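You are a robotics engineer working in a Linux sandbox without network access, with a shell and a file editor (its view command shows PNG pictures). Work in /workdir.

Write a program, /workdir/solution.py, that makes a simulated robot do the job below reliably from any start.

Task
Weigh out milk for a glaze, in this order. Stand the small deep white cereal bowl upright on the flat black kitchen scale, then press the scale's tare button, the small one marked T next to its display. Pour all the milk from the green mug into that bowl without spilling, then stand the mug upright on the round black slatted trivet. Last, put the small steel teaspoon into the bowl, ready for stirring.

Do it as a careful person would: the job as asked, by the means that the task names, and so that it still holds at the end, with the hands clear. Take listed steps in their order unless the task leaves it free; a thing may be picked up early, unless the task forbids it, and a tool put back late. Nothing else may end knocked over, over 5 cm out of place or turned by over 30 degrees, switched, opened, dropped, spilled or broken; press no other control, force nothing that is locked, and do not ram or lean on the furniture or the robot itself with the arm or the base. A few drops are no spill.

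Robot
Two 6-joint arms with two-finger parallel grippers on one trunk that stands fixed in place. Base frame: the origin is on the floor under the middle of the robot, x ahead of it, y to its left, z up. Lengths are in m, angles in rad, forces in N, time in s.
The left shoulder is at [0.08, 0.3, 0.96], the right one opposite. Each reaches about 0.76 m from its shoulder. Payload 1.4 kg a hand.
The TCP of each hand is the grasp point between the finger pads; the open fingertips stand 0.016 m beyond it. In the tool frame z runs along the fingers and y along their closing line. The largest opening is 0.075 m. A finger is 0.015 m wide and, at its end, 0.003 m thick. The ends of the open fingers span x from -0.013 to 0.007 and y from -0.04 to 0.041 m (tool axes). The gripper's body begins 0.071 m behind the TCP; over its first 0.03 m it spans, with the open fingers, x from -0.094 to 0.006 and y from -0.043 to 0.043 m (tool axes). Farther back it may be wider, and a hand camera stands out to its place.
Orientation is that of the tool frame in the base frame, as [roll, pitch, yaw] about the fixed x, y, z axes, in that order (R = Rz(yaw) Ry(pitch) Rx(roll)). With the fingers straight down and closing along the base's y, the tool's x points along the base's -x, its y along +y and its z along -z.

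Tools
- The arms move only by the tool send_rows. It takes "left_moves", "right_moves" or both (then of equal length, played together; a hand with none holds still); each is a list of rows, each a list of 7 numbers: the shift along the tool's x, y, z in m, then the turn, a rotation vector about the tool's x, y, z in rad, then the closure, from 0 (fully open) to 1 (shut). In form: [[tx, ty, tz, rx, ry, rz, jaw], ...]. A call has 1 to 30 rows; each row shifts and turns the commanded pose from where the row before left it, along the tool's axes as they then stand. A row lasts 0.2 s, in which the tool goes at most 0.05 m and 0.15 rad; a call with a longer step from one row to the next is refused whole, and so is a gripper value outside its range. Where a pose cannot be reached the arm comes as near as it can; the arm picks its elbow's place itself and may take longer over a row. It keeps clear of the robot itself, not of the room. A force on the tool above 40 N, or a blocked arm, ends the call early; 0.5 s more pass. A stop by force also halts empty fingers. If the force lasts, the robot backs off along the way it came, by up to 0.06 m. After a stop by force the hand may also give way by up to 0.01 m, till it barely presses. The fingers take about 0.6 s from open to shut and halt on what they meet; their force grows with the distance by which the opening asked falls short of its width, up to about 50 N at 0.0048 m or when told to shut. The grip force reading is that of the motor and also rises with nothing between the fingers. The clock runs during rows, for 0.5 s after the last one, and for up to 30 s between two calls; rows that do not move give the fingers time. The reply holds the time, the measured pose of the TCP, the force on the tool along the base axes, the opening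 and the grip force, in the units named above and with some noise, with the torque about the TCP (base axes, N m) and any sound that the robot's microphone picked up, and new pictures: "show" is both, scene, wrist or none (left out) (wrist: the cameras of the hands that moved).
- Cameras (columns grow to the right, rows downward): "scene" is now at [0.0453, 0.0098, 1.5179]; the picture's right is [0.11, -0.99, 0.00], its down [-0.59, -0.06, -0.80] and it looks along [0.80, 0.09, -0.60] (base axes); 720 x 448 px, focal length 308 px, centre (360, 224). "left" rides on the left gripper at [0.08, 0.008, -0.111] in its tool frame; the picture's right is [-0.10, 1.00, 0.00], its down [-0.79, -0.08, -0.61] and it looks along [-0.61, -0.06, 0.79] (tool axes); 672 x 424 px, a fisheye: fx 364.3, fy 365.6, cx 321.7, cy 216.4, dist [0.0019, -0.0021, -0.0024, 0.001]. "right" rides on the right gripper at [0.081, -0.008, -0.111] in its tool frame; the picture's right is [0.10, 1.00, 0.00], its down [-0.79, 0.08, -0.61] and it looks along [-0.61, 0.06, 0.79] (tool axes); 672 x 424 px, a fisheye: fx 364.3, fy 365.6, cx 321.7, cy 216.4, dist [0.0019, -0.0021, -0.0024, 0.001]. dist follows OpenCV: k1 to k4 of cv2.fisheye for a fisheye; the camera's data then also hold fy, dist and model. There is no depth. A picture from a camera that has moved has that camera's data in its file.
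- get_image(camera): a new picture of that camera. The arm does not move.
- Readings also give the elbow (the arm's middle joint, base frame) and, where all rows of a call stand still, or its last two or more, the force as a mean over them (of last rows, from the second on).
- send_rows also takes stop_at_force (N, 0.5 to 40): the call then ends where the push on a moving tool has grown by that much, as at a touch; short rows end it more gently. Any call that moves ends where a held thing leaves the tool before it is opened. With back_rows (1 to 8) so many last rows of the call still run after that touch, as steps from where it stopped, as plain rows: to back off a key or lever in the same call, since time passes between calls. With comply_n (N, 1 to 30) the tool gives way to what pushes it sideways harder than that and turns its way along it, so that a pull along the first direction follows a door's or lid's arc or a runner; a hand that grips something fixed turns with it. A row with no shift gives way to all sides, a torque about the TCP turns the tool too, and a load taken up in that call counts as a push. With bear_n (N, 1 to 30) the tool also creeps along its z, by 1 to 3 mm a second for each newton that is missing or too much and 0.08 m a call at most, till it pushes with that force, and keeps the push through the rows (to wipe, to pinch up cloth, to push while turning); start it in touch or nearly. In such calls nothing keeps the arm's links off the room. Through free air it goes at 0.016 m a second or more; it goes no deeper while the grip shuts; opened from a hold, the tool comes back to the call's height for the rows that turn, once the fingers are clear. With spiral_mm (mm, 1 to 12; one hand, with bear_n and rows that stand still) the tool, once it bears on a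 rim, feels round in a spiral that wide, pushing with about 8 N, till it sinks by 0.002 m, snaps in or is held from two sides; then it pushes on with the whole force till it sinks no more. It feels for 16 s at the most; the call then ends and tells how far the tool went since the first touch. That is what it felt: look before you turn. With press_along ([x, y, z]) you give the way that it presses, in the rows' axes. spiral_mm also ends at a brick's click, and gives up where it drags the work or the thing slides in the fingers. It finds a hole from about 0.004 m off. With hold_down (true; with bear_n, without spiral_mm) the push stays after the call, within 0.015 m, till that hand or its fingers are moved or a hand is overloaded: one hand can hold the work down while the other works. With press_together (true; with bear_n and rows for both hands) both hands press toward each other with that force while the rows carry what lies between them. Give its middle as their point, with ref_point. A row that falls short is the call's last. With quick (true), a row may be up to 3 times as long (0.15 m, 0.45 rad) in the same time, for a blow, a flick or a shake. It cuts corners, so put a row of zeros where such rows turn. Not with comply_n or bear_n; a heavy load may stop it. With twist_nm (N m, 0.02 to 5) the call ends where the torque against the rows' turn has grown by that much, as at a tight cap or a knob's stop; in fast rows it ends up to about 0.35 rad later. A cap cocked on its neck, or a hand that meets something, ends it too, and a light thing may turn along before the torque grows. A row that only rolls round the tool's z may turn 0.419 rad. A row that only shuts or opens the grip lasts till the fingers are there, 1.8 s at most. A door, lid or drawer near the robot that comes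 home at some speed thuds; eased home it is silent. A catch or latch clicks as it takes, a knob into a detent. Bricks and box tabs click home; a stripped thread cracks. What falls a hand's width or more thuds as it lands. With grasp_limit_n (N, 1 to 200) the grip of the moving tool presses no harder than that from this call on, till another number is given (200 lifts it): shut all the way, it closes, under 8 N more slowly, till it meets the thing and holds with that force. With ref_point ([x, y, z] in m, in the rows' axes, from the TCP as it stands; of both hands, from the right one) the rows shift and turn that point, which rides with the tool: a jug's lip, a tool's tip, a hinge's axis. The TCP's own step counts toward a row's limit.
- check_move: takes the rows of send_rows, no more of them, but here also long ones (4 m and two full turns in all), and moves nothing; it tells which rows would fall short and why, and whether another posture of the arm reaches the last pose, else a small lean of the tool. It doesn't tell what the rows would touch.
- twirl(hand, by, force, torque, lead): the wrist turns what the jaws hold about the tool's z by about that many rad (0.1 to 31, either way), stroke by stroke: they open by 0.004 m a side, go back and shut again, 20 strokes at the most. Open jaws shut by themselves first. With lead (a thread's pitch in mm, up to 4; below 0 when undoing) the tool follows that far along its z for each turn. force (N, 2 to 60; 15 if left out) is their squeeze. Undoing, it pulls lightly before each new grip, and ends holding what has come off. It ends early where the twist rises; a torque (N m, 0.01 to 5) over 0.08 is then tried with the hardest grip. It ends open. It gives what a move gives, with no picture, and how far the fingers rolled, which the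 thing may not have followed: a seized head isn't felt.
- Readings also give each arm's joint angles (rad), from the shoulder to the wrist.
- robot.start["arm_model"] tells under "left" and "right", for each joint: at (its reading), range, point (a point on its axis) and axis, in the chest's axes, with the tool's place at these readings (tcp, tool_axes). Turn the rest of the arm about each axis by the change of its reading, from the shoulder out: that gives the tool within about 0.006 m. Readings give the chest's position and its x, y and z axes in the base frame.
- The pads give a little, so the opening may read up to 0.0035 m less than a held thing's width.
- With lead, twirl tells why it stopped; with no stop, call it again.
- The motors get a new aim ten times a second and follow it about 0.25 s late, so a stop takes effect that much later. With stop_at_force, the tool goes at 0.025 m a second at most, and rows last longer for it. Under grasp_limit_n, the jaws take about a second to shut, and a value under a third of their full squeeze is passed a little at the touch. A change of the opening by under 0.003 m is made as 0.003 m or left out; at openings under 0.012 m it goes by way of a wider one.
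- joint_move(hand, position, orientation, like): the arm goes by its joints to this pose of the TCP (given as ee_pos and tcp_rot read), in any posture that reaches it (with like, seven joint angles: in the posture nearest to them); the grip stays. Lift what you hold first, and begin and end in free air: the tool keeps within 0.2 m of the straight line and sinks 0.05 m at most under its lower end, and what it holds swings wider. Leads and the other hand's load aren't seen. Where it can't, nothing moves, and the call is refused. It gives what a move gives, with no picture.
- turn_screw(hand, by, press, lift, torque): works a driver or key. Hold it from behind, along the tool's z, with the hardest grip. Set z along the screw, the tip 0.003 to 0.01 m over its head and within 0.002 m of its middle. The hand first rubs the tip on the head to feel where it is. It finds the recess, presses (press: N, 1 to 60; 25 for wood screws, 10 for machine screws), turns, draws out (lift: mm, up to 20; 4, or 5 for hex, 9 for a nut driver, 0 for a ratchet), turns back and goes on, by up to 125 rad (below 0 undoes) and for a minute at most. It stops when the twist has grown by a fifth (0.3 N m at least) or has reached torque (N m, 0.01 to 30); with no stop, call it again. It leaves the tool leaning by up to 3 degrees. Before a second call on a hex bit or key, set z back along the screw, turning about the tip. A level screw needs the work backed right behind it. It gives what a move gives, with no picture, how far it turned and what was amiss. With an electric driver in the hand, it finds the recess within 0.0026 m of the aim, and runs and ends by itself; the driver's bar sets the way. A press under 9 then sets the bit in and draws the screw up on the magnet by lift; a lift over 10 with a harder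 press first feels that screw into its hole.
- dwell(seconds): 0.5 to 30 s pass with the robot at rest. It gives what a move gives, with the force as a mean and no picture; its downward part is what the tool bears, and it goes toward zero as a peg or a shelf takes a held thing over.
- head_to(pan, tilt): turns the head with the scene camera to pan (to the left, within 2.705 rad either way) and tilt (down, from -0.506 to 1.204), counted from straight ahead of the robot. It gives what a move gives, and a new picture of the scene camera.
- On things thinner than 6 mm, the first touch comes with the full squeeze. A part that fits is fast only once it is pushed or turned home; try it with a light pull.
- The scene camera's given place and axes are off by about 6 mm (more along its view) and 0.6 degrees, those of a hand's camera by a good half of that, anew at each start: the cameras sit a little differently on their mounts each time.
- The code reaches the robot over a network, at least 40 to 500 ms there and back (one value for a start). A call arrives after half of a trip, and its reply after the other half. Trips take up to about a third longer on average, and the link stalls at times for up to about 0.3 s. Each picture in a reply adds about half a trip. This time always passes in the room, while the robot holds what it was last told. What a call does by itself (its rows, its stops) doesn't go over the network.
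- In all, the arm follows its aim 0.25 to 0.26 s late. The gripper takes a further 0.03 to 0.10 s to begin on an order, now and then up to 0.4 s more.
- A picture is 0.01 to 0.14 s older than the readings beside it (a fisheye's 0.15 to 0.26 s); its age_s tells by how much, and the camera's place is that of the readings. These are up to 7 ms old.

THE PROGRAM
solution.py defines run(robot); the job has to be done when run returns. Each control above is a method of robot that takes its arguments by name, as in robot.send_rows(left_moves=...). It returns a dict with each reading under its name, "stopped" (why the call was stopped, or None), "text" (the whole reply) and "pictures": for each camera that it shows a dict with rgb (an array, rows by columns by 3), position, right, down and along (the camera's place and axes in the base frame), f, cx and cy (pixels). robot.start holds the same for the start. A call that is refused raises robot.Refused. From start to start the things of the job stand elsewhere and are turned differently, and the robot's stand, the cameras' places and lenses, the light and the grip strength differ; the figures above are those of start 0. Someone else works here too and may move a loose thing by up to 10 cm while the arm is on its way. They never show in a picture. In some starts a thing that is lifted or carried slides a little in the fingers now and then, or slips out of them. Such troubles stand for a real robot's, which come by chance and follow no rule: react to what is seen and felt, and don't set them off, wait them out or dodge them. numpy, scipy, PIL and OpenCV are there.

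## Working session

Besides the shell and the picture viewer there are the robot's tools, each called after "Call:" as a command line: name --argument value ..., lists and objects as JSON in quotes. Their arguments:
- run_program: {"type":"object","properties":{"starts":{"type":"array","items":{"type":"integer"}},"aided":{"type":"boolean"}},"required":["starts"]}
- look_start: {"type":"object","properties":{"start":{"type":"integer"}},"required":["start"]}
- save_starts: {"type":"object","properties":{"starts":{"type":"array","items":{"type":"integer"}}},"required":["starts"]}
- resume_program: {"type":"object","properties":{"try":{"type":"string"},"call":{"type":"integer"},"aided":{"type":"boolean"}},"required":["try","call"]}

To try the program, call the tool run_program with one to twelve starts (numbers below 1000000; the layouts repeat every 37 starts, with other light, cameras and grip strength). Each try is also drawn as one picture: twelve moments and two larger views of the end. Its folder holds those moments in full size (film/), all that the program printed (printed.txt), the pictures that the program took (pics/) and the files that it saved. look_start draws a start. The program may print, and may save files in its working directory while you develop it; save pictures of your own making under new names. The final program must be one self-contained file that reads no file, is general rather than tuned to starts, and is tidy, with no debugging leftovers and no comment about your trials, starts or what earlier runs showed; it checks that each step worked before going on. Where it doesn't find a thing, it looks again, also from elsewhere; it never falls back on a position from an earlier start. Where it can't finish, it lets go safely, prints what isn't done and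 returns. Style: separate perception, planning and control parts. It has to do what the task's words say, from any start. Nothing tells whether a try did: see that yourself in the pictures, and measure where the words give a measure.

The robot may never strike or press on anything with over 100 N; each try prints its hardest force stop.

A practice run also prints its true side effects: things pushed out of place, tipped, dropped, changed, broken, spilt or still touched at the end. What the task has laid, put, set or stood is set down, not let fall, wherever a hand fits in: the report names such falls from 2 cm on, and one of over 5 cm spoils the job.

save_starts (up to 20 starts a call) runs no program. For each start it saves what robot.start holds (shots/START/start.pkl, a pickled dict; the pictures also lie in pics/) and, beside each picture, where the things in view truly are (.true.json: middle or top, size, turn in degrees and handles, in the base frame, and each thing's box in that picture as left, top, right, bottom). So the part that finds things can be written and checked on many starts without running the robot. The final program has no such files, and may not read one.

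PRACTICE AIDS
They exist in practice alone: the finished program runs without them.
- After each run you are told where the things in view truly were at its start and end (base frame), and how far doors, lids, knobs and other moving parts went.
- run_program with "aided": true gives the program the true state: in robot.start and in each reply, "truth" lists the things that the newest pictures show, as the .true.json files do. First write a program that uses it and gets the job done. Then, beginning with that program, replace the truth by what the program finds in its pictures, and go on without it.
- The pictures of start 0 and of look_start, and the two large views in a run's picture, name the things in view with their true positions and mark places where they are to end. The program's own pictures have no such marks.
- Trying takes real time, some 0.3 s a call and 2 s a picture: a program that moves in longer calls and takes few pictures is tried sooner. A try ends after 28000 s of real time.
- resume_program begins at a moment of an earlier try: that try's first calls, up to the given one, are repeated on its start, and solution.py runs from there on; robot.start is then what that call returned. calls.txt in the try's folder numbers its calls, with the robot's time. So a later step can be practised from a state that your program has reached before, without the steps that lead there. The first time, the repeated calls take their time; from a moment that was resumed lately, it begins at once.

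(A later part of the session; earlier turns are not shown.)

```bash
cd /workdir; ls; ls src dev ck; wc -l src/* dev/*.py; cat src/a_base.py
```

```text
ck
dev
pics
runs
shots
solution.py
src
start0
ck:
b7.pkl
h7.pkl
s14.pkl
t7.pkl

dev:
__pycache__
ba.py
calib.py
errm.py
exp.py
fing.py
h.py
harn.py
kin.py
lay.py
mk.sh
mont.py
ortho.py
pourtest.py
showcmd.py
sol.py
spoonshape.py
t_fing.py
t_scene.py
t_sp0.py
tab.py
vis.py
x.py

src:
a_base.py
b_see.py
d_plan.py
e_ctl.py
   225 src/a_base.py
   371 src/b_see.py
    83 src/d_plan.py
   155 src/e_ctl.py
    35 dev/ba.py
    39 dev/calib.py
    20 dev/errm.py
    26 dev/exp.py
    20 dev/fing.py
    44 dev/h.py
    30 dev/harn.py
    54 dev/kin.py
     9 dev/lay.py
    14 dev/mont.py
    22 dev/ortho.py
    33 dev/pourtest.py
    10 dev/showcmd.py
   834 dev/sol.py
    17 dev/spoonshape.py
    26 dev/t_fing.py
    17 dev/t_scene.py
    12 dev/t_sp0.py
    12 dev/tab.py
    87 dev/vis.py
   111 dev/x.py
  2306 total
import cv2
import numpy as np
from scipy.spatial.transform import Rotation

rad = np.radians
UP = np.array([0.0, 0.0, 1.0])

# Sizes of the things (m). A thing's frame lies in the middle of its foot.
TABLE_Z = 0.88
BOWL_R, BOWL_H = 0.075, 0.068
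BOWL_WALL = np.array([[0.030, 0.0], [0.053, 0.018], [0.063, 0.032], [0.070, 0.050], [0.075, 0.068]])
SCALE_W, SCALE_D, SCALE_H = 0.169, 0.2195, 0.018
DISPLAY_AT, DISPLAY_W, DISPLAY_D = np.array([0.0, -0.0856, SCALE_H]), 0.0604, 0.025
BUTTON = np.array([0.055, -0.0858, 0.021])
MUG_R, MUG_H = 0.039, 0.095
MUG_HANDLE = np.array([[0.043, 0, 0.077], [0.052, 0, 0.083], [0.061, 0, 0.080], [0.068, 0, 0.071],
                       [0.072, 0, 0.058], [0.070, 0, 0.045], [0.064, 0, 0.034], [0.055, 0, 0.024],
                       [0.045, 0, 0.019]])
TRIVET_R, TRIVET_H = 0.090, 0.018

# The hand, in tool axes.
FULL_OPENING = 0.075
FINGERTIP = np.array([-0.002, 0.0, 0.017])


class Failure(Exception):
    """A step cannot be finished."""


# ======================================================================================
# Geometry
# ======================================================================================

def norm(v):
    return float(np.linalg.norm(v))


def unit(v):
    return np.asarray(v, float) / norm(v)


def wrap(angle):
    return (angle + np.pi) % (2 * np.pi) - np.pi


def turn(vector):
    return Rotation.from_rotvec(vector).as_matrix()


def turn_of(matrix):
    return Rotation.from_matrix(matrix).as_rotvec()


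def heading(angle):
    return np.array([np.cos(angle), np.sin(angle), 0.0])


def azimuth(v):
    return float(np.arctan2(v[1], v[0]))


def arc(radius, z, start, end, count, closed=False):
    a = np.linspace(start, end, count, endpoint=not closed)
    return np.column_stack([radius * np.cos(a), radius * np.sin(a), np.full(count, z)])


def circle(radius, z, count):
    return arc(radius, z, 0, 2 * np.pi, count, closed=True)


def spread(points, count, closed=True):
    """Evenly spaced points along a polyline."""
    points = np.vstack([points, points[:1]]) if closed else np.asarray(points)
    s = np.r_[0, np.cumsum(np.linalg.norm(np.diff(points, axis=0), axis=1))]
    t = (np.arange(count) + 0.5) / count * s[-1]
    return np.column_stack([np.interp(t, s, column) for column in points.T])


def rounded_rectangle(width, depth, corner, z):
    signs = [(1, 1), (-1, 1), (-1, -1), (1, -1)]
    return np.vstack([arc(corner, z, k * np.pi / 2, (k + 1) * np.pi / 2, 7)
                      + [sx * (width / 2 - corner), sy * (depth / 2 - corner), 0]
                      for k, (sx, sy) in enumerate(signs)])


class Pose:
    """A rigid transform. Twists are six numbers in base axes: a turn, then a shift."""

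    def __init__(self, p, R=None):
        self.p = np.array(p, float)
        self.R = np.eye(3) if R is None else np.array(R, float)

    def __matmul__(self, other):
        if isinstance(other, Pose):
            return Pose(self.p + self.R @ other.p, self.R @ other.R)
        return np.asarray(other) @ self.R.T + self.p

    def inverse(self):
        return Pose(-self.R.T @ self.p, self.R.T)

    def shifted(self, shift):
        return Pose(self.p + shift, self.R)

    def turned(self, vector, about):
        Q = turn(vector)
        return Pose(about + Q @ (self.p - about), Q @ self.R)

    def twisted(self, twist):
        return Pose(self.p + twist[3:], turn(twist[:3]) @ self.R)

    def twist_to(self, other):
        return np.r_[turn_of(other.R @ self.R.T), other.p - self.p]

    def toward(self, other, share):
        return self.twisted(share * self.twist_to(other))

    @property
    def yaw(self):
        return azimuth(self.R[:, 0])

    @property
    def tilt(self):
        return float(np.arccos(np.clip(self.R[2, 2], -1, 1)))


def upright(p, yaw=0.0):
    return Pose(p, turn(UP * yaw))


def tool_at(p, bearing, pitch, roll=0.0, point=(0, 0, 0)):
    """The tool pose with `point` (tool axes) at p and the fingers along `bearing`, `pitch`
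    below level. With no roll they close sideways and the camera hangs below them."""
    z = np.cos(pitch) * heading(bearing) - np.sin(pitch) * UP
    y = heading(bearing + np.pi / 2)
    R = np.column_stack([np.cross(y, z), y, z]) @ turn([0, 0, roll])
    return Pose(p - R @ np.asarray(point, float), R)


class Kinematics:
    """Closed-form model of one arm, with its measures taken from the robot's own arm model."""

    MOVING = [0, 1, 3, 4, 5, 6]

    def __init__(self, start, side):
        model = start["arm_model"][side]
        at, points, self.limits = (np.array(model[key])[self.MOVING] for key in ("at", "point", "range"))
        self.sign = 1 if side == "left" else -1
        self.base = np.array(start["chest position"]) + [points[0, 0], points[0, 1], points[1, 2]]
        upper, fore = points[2] - points[1], points[3] - points[2]
        self.offset = norm((points[1] - points[0])[:2])
        self.upper, self.fore = norm(upper), norm(fore)
        self.straight = at[2] - np.arccos(unit(upper) @ unit(fore))
        in_tool = (points - model["tcp"]) @ np.array(model["tool_axes"]).T
        self.wrist = np.array([in_tool[5, 0], 0.0, in_tool[4, 2]])
        self.link = in_tool[4, 2] - in_tool[3, 2]

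    def chain(self, q):
        """Shoulder, elbow, wrist joint and wrist centre, then the tool's pose."""
        out = heading(-self.sign * q[0])
        pitch = q[1] + q[2] + q[3]

        def leaning(angle):
            return np.sin(angle) * out + np.cos(angle) * UP

        joints = self.base + np.cumsum([self.offset * out, self.upper * leaning(q[1]),
                                        self.fore * leaning(q[1] + q[2] - self.straight),
                                        self.link * leaning(pitch)], axis=0)
        swing, roll = self.sign * (q[4] - np.pi / 2), -self.sign * q[5]
        z = np.cos(swing) * leaning(pitch) + np.sin(swing) * np.array([-out[1], out[0], 0.0])
        x = leaning(pitch + np.pi / 2)
        y = np.cross(z, x)
        c, s = np.cos(roll), np.sin(roll)
        R = np.column_stack([c * x + s * y, c * y - s * x, z])
        return joints, Pose(joints[3] - R @ self.wrist, R)

    def pose(self, q):
        return self.chain(q)[1]

    def solve(self, pose):
        """The joint angles, and how much farther the arm could stretch (below 0: out of reach)."""
        centre = pose @ self.wrist - self.base
        bearing = azimuth(centre)
        out, side = heading(bearing), heading(bearing + np.pi / 2)
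        z = pose.R[:, 2]
        pitch = wrap(np.arctan2(z @ out, z[2]) - np.pi / 2) + np.pi / 2
        swing = np.arcsin(np.clip(z @ side, -1, 1))
        r = centre @ out - self.offset - self.link * np.sin(pitch)
        h = centre[2] - self.link * np.cos(pitch)
        span = np.hypot(r, h)
        bend = np.arccos(np.clip((span ** 2 - self.upper ** 2 - self.fore ** 2)
                                 / (2 * self.upper * self.fore), -1, 1))
        lift = np.arctan2(r, h) - np.arctan2(self.fore * np.sin(bend), self.upper + self.fore * np.cos(bend))
        x = np.cos(pitch) * out - np.sin(pitch) * UP
        roll = np.arctan2(z @ np.cross(x, pose.R[:, 0]), pose.R[:, 0] @ x)
        q = np.array([-self.sign * bearing, lift, bend + self.straight, pitch - lift - bend - self.straight,
                      np.pi / 2 + self.sign * swing, -self.sign * roll])
        return q, self.upper + self.fore - span

    def room(self, q):
        """The least angle that is left to a joint's end."""
        return min(np.min(q - self.limits[:, 0]), np.min(self.limits[:, 1] - q))

    def jacobian(self, q):
        joints, tool = self.chain(q)
        out = heading(-self.sign * q[0])
        side = np.array([-out[1], out[0], 0.0])
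        pitch = q[1] + q[2] + q[3]
        axes = np.array([-self.sign * UP, side, side, side,
                         self.sign * (np.sin(pitch) * UP - np.cos(pitch) * out), -self.sign * tool.R[:, 2]])
        origins = np.vstack([self.base, joints, joints[3]])
        return np.vstack([axes.T, np.cross(axes, tool.p - origins).T])

    def bearing(self, p):
        return azimuth(p - self.base)

    def distance(self, p):
        return norm((p - self.base)[:2])


def read_pose(reply, side):
    return Pose(reply[side + "_ee_pos"], Rotation.from_euler("xyz", reply[side + "_tcp_rot"]).as_matrix())


def read_joints(reply, side):
    return np.array(reply[side + "_joint angles"])[Kinematics.MOVING]
```

```bash
cd /workdir; cat src/b_see.py
```

```text
# ======================================================================================
# Perception
# ======================================================================================

class Camera:
    """A pinhole or fisheye camera; the pose's axes are right, down and along."""

    def __init__(self, data, pose=None):
        self.data = data
        if pose is None:
            u, _, vt = np.linalg.svd(np.column_stack([data["right"], data["down"], data["along"]]))
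            pose = Pose(data["position"], u @ vt)
        self.pose = pose
        self.focal = np.array([data["f"], data.get("fy", data["f"])])
        self.fisheye = data.get("model") == "fisheye"
        self.centre = np.array([data["cx"], data["cy"]]) - (0.0 if self.fisheye else 0.5)

    def at(self, pose):
        return Camera(self.data, pose)

    def project(self, points):
        v = (points - self.pose.p) @ self.pose.R
        if not self.fisheye:
            return v[..., :2] / np.maximum(v[..., 2:], 0.02) * self.focal + self.centre
        r = np.maximum(np.hypot(v[..., 0], v[..., 1]), 1e-9)
        angle = np.arctan2(r, v[..., 2])
        bent = angle * np.polyval([*self.data["dist"][::-1], 1.0], np.minimum(angle, 1.3) ** 2)
        return v[..., :2] * (bent / r)[..., None] * self.focal + self.centre

    def pixels_per_metre(self, points):
        return self.focal[0] / np.linalg.norm(points - self.pose.p, axis=-1)


class Picture:
    """A picture with the readings beside it, and maps in which each kind of thing stands out."""

    def __init__(self, reply, source):
        self.reply, self.source = reply, source
        self.nominal = Camera(reply["pictures"][source])
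        self.rgb = cv2.GaussianBlur(reply["pictures"][source]["rgb"].astype(np.float32), (0, 0), 0.8)
        red, green, blue = cv2.split(np.log(self.rgb + 12))
        self.maps = {"grey": blue - 1.15 * red, "dark": -0.6 * red, "white": 1.5 * blue - red,
                     "green": 2 * green - 2.3 * red, "bright": 0.6 * green}
        self.free = np.ones(red.shape, np.float32)
        self.camera = self.nominal

    def hide(self, hulls):
        """Leave out of account what lies within these point sets (in pixels)."""
        covered = np.zeros(self.free.shape, np.uint8)
        for pixels in hulls:
            cv2.fillConvexPoly(covered, cv2.convexHull(np.clip(pixels, -3000, 3000).astype(np.int32)), 1)
        self.free = 1.0 - cv2.dilate(covered, np.ones((7, 7), np.uint8)).astype(np.float32)

    def sees(self, pixels):
        return sample(self.free, pixels, cv2.BORDER_CONSTANT) > 0.99

    def contrast(self, kind, pixels, normals, gap):
        """How much more of this kind the inside of each outline point shows than the outside."""
        inner, outer = pixels - gap * normals, pixels + gap * normals
        step = sample(self.maps[kind], inner) - sample(self.maps[kind], outer)
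        return np.clip(step, -0.6, 0.6) * (self.sees(inner) & self.sees(outer))

    def edges(self, kind, pixels, normals, reach):
        """Along each normal, the distance to the best edge within `reach` pixels, and whether there is one."""
        offsets = np.arange(-reach - 4, reach + 4.01, 0.5)
        line = pixels[:, None] + normals[:, None] * offsets[:, None]
        values, seen = sample(self.maps[kind], line), self.sees(line)
        steps = (values[:, 4:-12] - values[:, 12:-4]) * (seen[:, 4:-12] & seen[:, 12:-4])
        offsets = offsets[8:-8]
        best = np.argmax(steps * (1 - 0.3 * (offsets / reach) ** 2), axis=1)
        rows = np.arange(len(pixels))
        colours = sample(self.rgb, line)[rows[:, None], best[:, None] + np.arange(2, 15)]
        span = colours[:, 0] - colours[:, -1]
        mix = np.einsum("nkc,nc->nk", colours - colours[:, -1:], span) / (np.sum(span ** 2, 1)[:, None] + 1e-6)
        return offsets[best] + 0.5 * (np.clip(mix, 0, 1).sum(1) - 6.5), steps[rows, best] > 0.15


def sample(image, pixels, border=cv2.BORDER_REPLICATE):
    grid = np.ascontiguousarray(pixels, np.float32).reshape(-1, pixels.shape[-2], 2)
    values = cv2.remap(image, grid, None, cv2.INTER_LINEAR, borderMode=border)
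    return values.reshape(pixels.shape[:-1] + image.shape[2:])


class Outline:
    """A closed curve on a thing, the kind of map that is high inside it, and how far the visible
    edge lies outside it (for the middle line of a round bar)."""

    def __init__(self, points, kind, swell=0.0, used=None):
        self.points, self.kind, self.swell = points, kind, swell
        self.used = np.ones(len(points), bool) if used is None else used

    def seen(self, camera, points):
        """Pixels and outward normals, given the curve's points in the base frame."""
        pixels = camera.project(points)
        along = np.roll(pixels, -1, axis=-2) - np.roll(pixels, 1, axis=-2)
        normals = along[..., ::-1] * [1, -1] / (np.linalg.norm(along, axis=-1, keepdims=True) + 1e-9)
        outward = np.sum(normals * (pixels - pixels.mean(-2, keepdims=True)), axis=(-1, -2), keepdims=True)
        normals = normals * np.sign(outward)
        return pixels + normals * self.swell * camera.pixels_per_metre(points)[..., None], normals


def outlines(name, eye):
    """The outlines of a thing in its own frame, as they show from `eye` (in that frame)."""
    if name == "scale":
        plate = rounded_rectangle(SCALE_W - 0.002, SCALE_D - 0.002, 0.019, SCALE_H - 0.001)
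        display = rounded_rectangle(DISPLAY_W, DISPLAY_D, 0.0005, 0.0) + DISPLAY_AT
        return [Outline(spread(plate, 80), "grey", 0.001), Outline(spread(display, 28), "bright")]
    if name == "trivet":
        return [Outline(circle(TRIVET_R - 0.004, TRIVET_H - 0.0035, 64), "grey", 0.004)]
    if name == "bowl":
        return [Outline(circle(BOWL_R - 0.002, BOWL_H - 0.0005, 64), "white", 0.002)]
    facing = azimuth(eye)
    half = np.arccos(MUG_R / max(norm(eye[:2]), 1.05 * MUG_R))
    foot = arc(MUG_R - 0.003, 0.002, facing - half, facing + half, 21)
    wall = arc(MUG_R, 0.008, facing - half, facing + half, 2)
    rim = arc(MUG_R + 0.0003, MUG_H, facing + half, facing - half, 21)
    return [Outline(spread(np.vstack([foot, wall[1:], rim, wall[:1]]), 72), "green")]


def finger_outlines(opening):
    """The fingers as their own camera sees them, in tool axes."""
    loop = spread(FINGER_EDGE, 44) + [0, opening / 2, 0]
    return [Outline(loop * [1, sign, 1], "dark", used=loop[:, 2] > -0.042) for sign in (1, -1)]


FINGER_EDGE = 0.001 * np.array([[3, 24.5, -50], [3, 21, -40], [3, 12.6, -20], [3, 8.6, -10], [3, 6.2, 0],
                                [3, 3.7, 14], [3, 2.5, 17.5], [2, 0, 17.5], [-13, 0, 12], [-23, 0, 0],
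                                [-35, 0, -20], [-46, 0, -36], [-50, 0, -50]])


class Belief:
    """A Kalman filter over where the things are and how far the cameras and hands lie from where
    they are read. Every picture corrects all of it, by the edges of the things in view."""

    RESTING = [1e-4, 1e-4, 0.2, 0.02, 0.02, 2e-4]
    HELD = [0.12, 0.12, 0.12, 0.006, 0.006, 0.006]
    DRIFT = np.array([0.004] * 3 + [0.0013] * 3)

    def __init__(self, kinematics):
        self.kinematics = kinematics
        spreads = {"scene": [0.011] * 3 + [0.007] * 3}
        for side in kinematics:
            spreads[side] = [0.022] * 6 + [0.04] * 3 + [0.015] * 3 + [0.003] * 3
            spreads[side + " drift"] = self.DRIFT
            spreads[side + " camera"] = [0.007] * 3 + [0.004] * 3
        spreads.update({name: self.RESTING for name in ("scale", "bowl", "mug", "trivet")})
        ends = np.cumsum([len(s) for s in spreads.values()])
        self.block = {name: slice(end - len(s), end) for (name, s), end in zip(spreads.items(), ends)}
        self.mean = np.zeros(ends[-1])
        self.cov = np.diag(np.concatenate(list(spreads.values())) ** 2)
        self.anchor = {}
        self.last_joints = {}

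    # ---- what is believed

    def knows(self, name):
        return name in self.anchor

    def thing(self, name):
        return self.anchor[name].twisted(self.mean[self.block[name]])

    def put(self, name, pose, spreads=RESTING):
        """Start a thing's estimate afresh."""
        block = self.block[name]
        self.anchor[name] = pose
        self.mean[block] = self.cov[block, :] = self.cov[:, block] = 0
        self.cov[block, block] = np.diag(np.square(spreads))

    def forget(self, name):
        self.anchor.pop(name, None)

    def drift_kept(self, side, q):
        """The share of the hand's unexplained error at the last picture that still holds at q."""
        last = self.last_joints.get(side)
        return 0.0 if last is None else np.exp(-norm(q - last) ** 2 / 0.6)

    def hand_errors(self, side, q, R):
        """The matrix that takes the state to the twist from a hand's reading to its true pose."""
        J = self.kinematics[side].jacobian(q)
        matrix = np.zeros((6, len(self.mean)))
        matrix[:, self.block[side]] = np.hstack([J, -J[:, 1:4] * J[5, 1:4], np.kron(np.eye(2), R)])
        matrix[:, self.block[side + " drift"]] = np.eye(6) * self.drift_kept(side, q)
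        return matrix

    def hand(self, side, q, read):
        return read.twisted(self.hand_errors(side, q, read.R) @ self.mean)

    def camera(self, picture):
        """The true camera of a picture, and how its twist depends on the state: by way of
        its mount, and by way of the hand that carries it."""
        side, pose = picture.source, picture.nominal.pose
        by_mount, by_hand = np.zeros((2, 6, len(self.mean)))
        by_mount[:, self.block["scene" if side == "scene" else side + " camera"]] = np.kron(np.eye(2), pose.R)
        pose = pose.twisted(by_mount @ self.mean)
        if side != "scene":
            q, read = read_joints(picture.reply, side), read_pose(picture.reply, side)
            pose = self.hand(side, q, read) @ read.inverse() @ pose
            by_hand = self.hand_errors(side, q, read.R)
            by_hand[3:] += np.cross(by_hand[:3].T, pose.p - read.p).T
        return picture.nominal.at(pose), by_mount, by_hand

    def picture_hand(self, picture, side):
        return self.hand(side, read_joints(picture.reply, side), read_pose(picture.reply, side))

    # ---- taking in a picture

    def take(self, reply, source):
        """Wrap a new picture, and mask the robot's own parts in it."""
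        picture = Picture(reply, source)
        if source != "scene":
            q, block = read_joints(reply, source), self.block[source + " drift"]
            kept = self.drift_kept(source, q)
            self.mean[block] *= kept
            self.cov[block, :] *= kept
            self.cov[:, block] *= kept
            self.cov[block, block] += np.diag((1.02 - kept ** 2) * self.DRIFT ** 2)
            self.last_joints[source] = q
        self.mask_robot(picture)
        return picture

    def mask_robot(self, picture):
        picture.camera = camera = self.camera(picture)[0]
        ball = np.vstack([np.eye(3), -np.eye(3)])
        finger = np.vstack([spread(FINGER_EDGE, 40), [[0.004, 0.027, -0.054], [0.004, 0.026, -0.07]]])
        body = np.array([[x, y, z] for x in (-0.094, 0.006) for y in (-0.06, 0.06) for z in (-0.066, -0.085)])
        parts = []
        for side in self.kinematics if picture.source == "scene" else [picture.source]:
            hand = self.picture_hand(picture, side)
            shift = [0, picture.reply[side + "_opening"] / 2, 0]
            parts += [hand @ ((finger + shift) * [1, sign, 1]) for sign in (1, -1)] + [hand @ body]
            if picture.source == "scene":
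                joints = self.kinematics[side].chain(read_joints(picture.reply, side))[0]
                joints = np.vstack([joints, hand @ [[-0.044, 0, -0.1], [0.085, 0, -0.115]]])
                parts += [np.vstack([a + r * ball, b + r * ball])
                          for a, b, r in zip(joints, joints[1:], (0.06, 0.06, 0.055, 0.045, 0.022))]
        picture.hide([camera.project(part) for part in parts])

    def curves(self, picture, name):
        """A thing's outlines, or the fingers', each with its points in the base frame."""
        if name == "fingers":
            hand = self.picture_hand(picture, picture.source)
            return [(o, hand @ o.points) for o in finger_outlines(picture.reply[picture.source + "_opening"])]
        pose = self.thing(name)
        return [(o, pose @ o.points) for o in outlines(name, pose.inverse() @ picture.camera.pose.p)]

    def measure(self, picture, name, reach):
        """Edge misfits (in standard deviations) with their gradients, and the number of points in view."""
        camera, by_mount, by_hand = self.camera(picture)
        picture.camera = camera
        misfits, gradients, in_view = [], [], 0
        for outline, points in self.curves(picture, name):
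            pixels, normals = outline.seen(camera, points)
            offsets, found = picture.edges(outline.kind, pixels, normals, reach)
            visible = outline.used & picture.sees(pixels - 3 * normals) & picture.sees(pixels + 3 * normals)
            in_view += visible.sum()
            keep = found & visible
            if not keep.any():
                continue
            points, normals = points[keep], normals[keep]
            moves = camera.project(points + 1e-5 * np.eye(3)[:, None]) - camera.project(points)
            g = np.einsum("knc,nc->nk", moves, normals) / 1e-5
            rows = -np.hstack([np.cross(points - camera.pose.p, g), g])
            rows = rows @ (by_mount if name == "fingers" else by_mount + by_hand)
            if name != "fingers":
                rows[:, self.block[name]] += np.hstack([np.cross(points - self.thing(name).p, g), g])
            model_error = 0.0002 if name == "fingers" else 0.0006
            deviation = np.hypot(0.5, model_error * camera.pixels_per_metre(points))
            misfits.append(offsets[keep] / deviation)
            gradients.append(rows / deviation[:, None])
        return np.concatenate(misfits + [[]]), np.vstack(gradients + [np.zeros((0, len(self.mean)))]), in_view

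    def support(self, picture, name):
        """The share of a thing's visible outline that lies on edges, or None if too little is in view."""
        misfits, _, in_view = self.measure(picture, name, 3)
        return np.sum(np.abs(misfits) < 2) / in_view if in_view >= 20 else None

    def align(self, picture, names, by, block):
        """Turn the camera, by way of one block of the state, until the outlines lie near their edges."""
        camera = picture.camera
        curves = [(o, *o.seen(camera, points)) for name in names for o, points in self.curves(picture, name)]
        deviation = np.sqrt(np.trace(by[:3] @ self.cov @ by[:3].T) / 3 + np.trace(by[3:] @ self.cov @ by[3:].T) / 0.06)
        steps = np.arange(0, min(2.5 * deviation, 0.14), 0.01)
        steps = np.r_[-steps[:0:-1], steps]
        turns = [camera.pose.R @ [a, b, 0] for a in steps for b in steps]
        scores = np.zeros(len(turns))
        for (outline, pixels, normals), points in zip(curves, (p for n in names for _, p in self.curves(picture, n))):
            rays = points - camera.pose.p
            moved = camera.project(points - np.cross(np.array(turns)[:, None], rays)) - camera.project(points)
            scores += picture.contrast(outline.kind, pixels + moved, normals, 4) @ outline.used
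        self.mean[block] += np.linalg.lstsq(by[:, block], np.r_[turns[np.argmax(scores)], 0, 0, 0], rcond=None)[0]

    def fit(self, picture, names, reaches=(10, 6, 3, 3), align=None):
        """One filter update from the edges of these things. Those that do not lie where they were
        believed to are left out; returns the support of each."""
        prior, information = self.mean.copy(), np.linalg.inv(self.cov)
        supports, names = {}, list(names)
        while names:
            if align:
                self.align(picture, names, *align)
            for reach in reaches:
                parts = [self.measure(picture, name, reach) for name in names]
                misfit, H = np.concatenate([p[0] for p in parts]), np.vstack([p[1] for p in parts])
                step = np.zeros(len(prior))
                for width in (reach, reach / 2, reach / 3):
                    weight = 0.2 / (1 + ((misfit - H @ step) / width) ** 2)
                    normal = information + H.T @ (H * weight[:, None])
                    step = np.linalg.solve(normal, H.T @ (weight * misfit) - information @ (self.mean - prior))
                self.mean += step
            supports.update({name: self.support(picture, name) for name in names})
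            worst = min(names, key=lambda name: -1 if supports[name] is None else supports[name])
            if (supports[worst] or 0) >= 0.5:
                self.cov = np.linalg.inv(normal)
                self.cov = (self.cov + self.cov.T) / 2
                break
            names = [name for name in names if name != worst and supports[name] is not None]
            self.mean = prior.copy()
        picture.camera = self.camera(picture)[0]
        return supports

    def fit_fingers(self, picture):
        """Learn how a hand's camera sits on its mount from the fingers in its picture."""
        picture.hide([])
        block = self.block[picture.source + " camera"]
        self.fit(picture, ["fingers"], align=(self.camera(picture)[1], slice(block.start, block.start + 6)))
        self.mask_robot(picture)

    def fit_hand(self, picture, names):
        """Learn where a hand truly is from things whose places are known."""
        block = self.block[picture.source + " drift"]
        return self.fit(picture, names, (14, 10, 6, 3, 3), align=(self.camera(picture)[2], block))

    def search(self, picture, name, region, z=TABLE_Z, step=0.008):
        """The upright poses within a region (x from, x to, y from, y to) at which a thing's outlines
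        show best, the best one first."""
        camera = picture.camera
        xs, ys = np.arange(region[0], region[1], step), np.arange(region[2], region[3], step)
        places = np.array([[x, y, z] for x in xs for y in ys])
        middle = places.mean(0)
        gap = max(2.0, 0.7 * step * camera.pixels_per_metre(middle))
        eye = camera.pose.p - places
        if name == "scale":
            yaws = [np.full(len(places), a) for a in np.arange(0, 2 * np.pi, rad(10))]
        else:
            yaws = [np.arctan2(eye[:, 1], eye[:, 0])]
        scores = np.zeros((len(yaws), len(places)))
        for score, yaw in zip(scores, yaws):
            c, s = np.cos(yaw)[:, None], np.sin(yaw)[:, None]
            for outline in outlines(name, np.array([norm((camera.pose.p - middle)[:2]), 0, eye[0, 2]])):
                x, y, h = outline.points[::2].T
                points = places[:, None] + np.stack([c * x - s * y, s * x + c * y, h + 0 * c], axis=-1)
                kind = "dark" if name == "trivet" else outline.kind
                score += picture.contrast(kind, *outline.seen(camera, points), gap).sum(1)
        best, poses = scores.max(0), []
        for _ in range(3):
            k = np.argmax(best)
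            poses.append(upright(places[k], yaws[np.argmax(scores[:, k])][k] if name == "scale" else 0.0))
            best = np.where(np.linalg.norm(places - places[k], axis=1) < 0.04, -np.inf, best)
        return poses

    def locate(self, picture, name, region, z=TABLE_Z, step=0.008):
        """Find a thing anew within a region. Nothing changes if it does not show there."""
        before = self.mean.copy(), self.cov.copy(), dict(self.anchor)
        for pose in self.search(picture, name, region, z, step):
            self.put(name, pose)
            if (self.fit(picture, [name])[name] or 0) >= 0.6:
                return True
            self.mean, self.cov, self.anchor = before[0].copy(), before[1].copy(), dict(before[2])
        picture.camera = self.camera(picture)[0]
        return False
```

```bash
cd /workdir; cat src/d_plan.py src/e_ctl.py
```

```text
# ======================================================================================
# Planning
# ======================================================================================

def hand_spheres(opening):
    """Spheres (x, y, z, radius in tool axes) that outline a hand."""
    finger = np.array([[-0.003, 0.002, 0.013, 0.004], [-0.001, 0.003, 0.0, 0.004], [-0.017, 0.003, 0.0, 0.004],
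                       [-0.003, 0.007, -0.02, 0.007], [-0.028, 0.006, -0.02, 0.007],
                       [-0.008, 0.013, -0.052, 0.013], [-0.044, 0.012, -0.052, 0.013]]) + [0, opening / 2, 0, 0]
    body = [[x, y, -0.086, 0.015] for x in (-0.08, -0.044, -0.008) for y in (-0.035, 0.0, 0.035)]
    camera = [[0.087, 0, -0.119, 0.019], [0.05, 0, -0.117, 0.01]]
    wrist = [[-0.044, 0, z, 0.038] for z in (-0.13, -0.17)]
    return np.vstack([finger, finger * [1, -1, 1, 1], body, camera, wrist])


def distance_to(name, pose, points):
    """How far points lie outside a thing, taken as a simple solid."""
    x, y, z = np.moveaxis(pose.inverse() @ points, -1, 0)
    if name == "scale":
        aside, top = np.maximum(np.abs(x) - SCALE_W / 2, np.abs(y) - SCALE_D / 2), SCALE_H
    elif name == "bowl":
        aside, top = np.hypot(x, y) - np.interp(z, BOWL_WALL[:, 1], BOWL_WALL[:, 0]), BOWL_H
    elif name == "trivet":
        aside, top = np.hypot(x, y) - TRIVET_R, TRIVET_H
    elif name == "mug":
        aside, top = np.hypot(x, y) - MUG_R, MUG_H
    else:
        return np.linalg.norm((points[..., None, :] - pose @ MUG_HANDLE), axis=-1).min(-1) - 0.007
    above = z - top
    return np.where((aside > 0) & (above > 0), np.hypot(aside, above), np.maximum(aside, above))


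class Planner:
    """Answers whether one arm can take a pose, and how much room the hand has there."""

    def __init__(self, side, belief):
        self.side, self.belief, self.kinematics = side, belief, belief.kinematics[side]

    def joints(self, pose):
        """The motor angles that truly put the hand at this pose, and the stretch that is left."""
        q, _ = self.kinematics.solve(pose)
        for _ in range(2):
            error = self.belief.hand_errors(self.side, q, pose.R) @ self.belief.mean
            q, slack = self.kinematics.solve(pose.twisted(-error))
        return q, slack

    def reaches(self, pose, slack=0.005, room=0.08):
        q, left = self.joints(pose)
        return left > slack and self.kinematics.room(q) > room

    def pulled_in(self, pose, slack=0.003):
        """The pose, drawn level toward the shoulder as far as the arm's length asks."""
        for _ in range(4):
            missing = slack - self.joints(pose)[1]
            if missing < 1e-4:
                break
            pose = pose.shifted(-missing * heading(self.kinematics.bearing(pose @ self.kinematics.wrist)))
        return pose

    def clearance(self, pose, opening, ignore=()):
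        spheres = hand_spheres(opening)
        points = pose @ spheres[:, :3]
        gaps = [] if "table" in ignore else [points[:, 2] - TABLE_Z]
        for name, owner in (("scale",) * 2, ("bowl",) * 2, ("trivet",) * 2, ("mug",) * 2, ("handle", "mug")):
            if name not in ignore and self.belief.knows(owner):
                gaps.append(distance_to(name, self.belief.thing(owner), points))
        return float(np.min(np.array(gaps) - spheres[:, 3])) if gaps else 1.0

    def parking(self):
        sign = self.kinematics.sign
        return tool_at(self.kinematics.base + [0.24, 0.1 * sign, 0.1], 0.3 * sign, rad(62))

    def viewpoint(self, target, pitch, swing=0.0, roll=0.0, distance=0.14):
        """A free pose near the one asked for, from which the hand's camera looks at the target."""
        bearing = self.kinematics.bearing(target) + swing
        for extra in np.arange(0, 0.25, 0.02):
            for tilt in (pitch, pitch - rad(8), pitch - rad(16)):
                pose = tool_at(target, bearing, tilt, roll, point=(0, 0, distance + extra))
                if self.reaches(pose, 0.015) and self.clearance(pose, FULL_OPENING) > 0.04:
                    return pose
        return None


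# ======================================================================================
# Control
# ======================================================================================

class Link:
    """The robot, with its newest readings."""

    def __init__(self, robot):
        self.robot, self.reply = robot, robot.start

    def call(self, tool, **arguments):
        reply = getattr(self.robot, tool)(**arguments)
        self.reply = {**self.reply, **reply}
        return self.reply


class Arm:
    """Moves one hand through true poses. The joints are soft and stick, so the command leads the
    aim by the friction, by the sag under a load, and by whatever else the readings show."""

    FRICTION = rad([0.15, 0.8, 0.65, 0.5, 0.33, 0.33])
    SOFTNESS = 1 / np.array([80, 80, 80, 10, 10, 10])
    ROW_TIME = 0.2

    def __init__(self, side, link, belief):
        self.side, self.link, self.belief = side, link, belief
        self.plan = Planner(side, belief)
        self.kinematics = self.plan.kinematics
        self.closure = 0.0
        self.weight, self.weight_at = 0.0, np.zeros(3)
        self.restart(read_pose(link.reply, side))

    def restart(self, command):
        self.command = command
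        self.aim = self.kinematics.solve(command)[0]
        self.lead, self.bias = np.zeros(6), np.zeros(6)

    def reading(self, key):
        return self.link.reply[f"{self.side}_{key}"]

    @property
    def opening(self):
        return self.reading("opening")

    @property
    def pose(self):
        """Where the hand truly is."""
        return self.belief.hand(self.side, read_joints(self.link.reply, self.side), read_pose(self.link.reply, self.side))

    @property
    def aimed(self):
        """Where the hand is meant to be."""
        return self.pose_at(self.aim)

    def pose_at(self, q):
        return self.belief.hand(self.side, q, self.kinematics.pose(q))

    def sag(self, q):
        """How far the joints give for each newton that the hand carries."""
        lever = self.kinematics.pose(q).R @ self.weight_at
        return self.SOFTNESS * (self.kinematics.jacobian(q).T @ np.r_[np.cross(lever, -UP), -UP])

    def weigh(self):
        """Reckon the load from how far the joints hang from their aim; the next rows make up for it."""
        sag = self.sag(self.aim)
        hang = read_joints(self.link.reply, self.side) - self.aim
        trust = sag / self.FRICTION ** 2
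        return self.weight + (hang - self.bias) @ trust / (sag @ trust)

    def rows_through(self, path, weight=None):
        rows = []
        weights = np.linspace(self.weight, self.weight if weight is None else weight, len(path) + 1)[1:]
        for q, self.weight in zip(path, weights):
            self.lead = np.clip(self.lead + 3 * (q - self.aim), -self.FRICTION, self.FRICTION)
            self.bias *= np.exp(-norm(q - self.aim) / 0.5)
            self.aim = q
            motors = q + self.lead + self.bias - self.weight * self.sag(q)
            motors[2] = max(motors[2], self.kinematics.straight + 0.1)
            origin, goal = self.command, self.kinematics.pose(np.clip(motors, *(self.kinematics.limits + [0.01, -0.01]).T))
            twist = origin.twist_to(goal)
            count = 1 + int(max(norm(twist[:3]) / 0.145, norm(twist[3:]) / 0.048))
            for k in range(1, count + 1):
                target = origin.toward(goal, k / count)
                step = self.command.inverse() @ target
                rows.append([*step.p.tolist(), *turn_of(step.R).tolist(), self.closure])
                self.command = target
        return rows

    def send(self, rows, **options):
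        """Play rows; returns why they were cut short, if they were."""
        for first in range(0, len(rows), 30):
            reply = self.link.call("send_rows", **{self.side + "_moves": rows[first:first + 30]}, **options)
            if reply["stopped"] or "out of reach" in reply["text"]:
                self.restart(read_pose(reply, self.side))
                return reply["stopped"] or "out of reach"
        return None

    def follow(self, pose_at, speed, turn_rate, in_joints=False, weight=None, **options):
        """Follow a path, given as a function of the share done, with a gentle start and end."""
        as_pose = self.kinematics.pose if in_joints else (lambda pose: pose)
        probes = [as_pose(pose_at(share)) for share in np.linspace(0, 1, 9)]
        twists = np.array([a.twist_to(b) for a, b in zip(probes, probes[1:])])
        seconds = max(np.linalg.norm(twists[:, 3:], axis=1).sum() / speed,
                      np.linalg.norm(twists[:, :3], axis=1).sum() / turn_rate,
                      0.0 if weight is None else abs(weight - self.weight) / 2.5)
        count = int(np.ceil(seconds / self.ROW_TIME)) + 1
        pace = np.minimum(np.minimum(np.arange(count) + 0.7, np.arange(count)[::-1] + 0.7), 3.0)
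        path = [pose_at(share) for share in np.cumsum(pace) / pace.sum()]
        if not in_joints:
            path = [self.plan.joints(self.plan.pulled_in(pose))[0] for pose in path]
        return self.send(self.rows_through(path, weight), **options)

    def line(self, goal, speed=0.08, turn_rate=0.4, **options):
        origin = self.aimed
        return self.follow(lambda share: origin.toward(goal, share), speed, turn_rate, **options)

    def swing(self, goal, speed=0.17, turn_rate=0.55):
        """Go by the joints, which is always possible."""
        origin, target = self.aim, self.plan.joints(goal)[0]
        return self.follow(lambda share: origin + share * (target - origin), speed, turn_rate, in_joints=True)

    def settle(self, goal, tolerance=0.002, tries=4):
        """Creep until the readings put the hand at the goal; returns the distance that is left."""
        goal = self.plan.pulled_in(goal)
        for _ in range(tries):
            twist = self.pose.twist_to(goal)
            if norm(twist[3:]) < tolerance and norm(twist[:3]) < 10 * tolerance:
                break
            target = self.plan.joints(goal)[0]
            J = self.kinematics.jacobian(target) * np.array([0.15] * 3 + [1.0] * 3)[:, None]
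            error = np.linalg.solve(J.T @ J + 0.015 ** 2 * np.eye(6), J.T @ np.r_[0.15 * twist[:3], twist[3:]])
            lag = np.clip(error - (target - self.aim), -0.03, 0.03)
            reverse = (error * self.lead < 0) & (np.abs(error) > 0.003)
            self.bias += lag
            self.lead = np.where(reverse, -0.4 * self.lead, self.lead)
            self.send(self.rows_through([target]))
        return norm(goal.p - self.pose.p)

    def grip(self, opening, force=None):
        """Set the fingers; returns why that was cut short, if it was."""
        self.closure = float(np.clip(1 - opening / FULL_OPENING, 0, 1))
        options = {} if force is None else {"grasp_limit_n": force}
        return self.send([[0.0] * 6 + [self.closure]] * 2, **options)

    def wait(self, seconds):
        self.link.call("dwell", seconds=seconds)

    def sync(self):
        """Command the present aim outright, so that the rows again start from a known pose."""
        pose = self.kinematics.pose(self.aim)
        self.link.call("joint_move", hand=self.side, position=pose.p.tolist(),
                       orientation=Rotation.from_matrix(pose.R).as_euler("xyz").tolist())
        self.restart(pose)
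```

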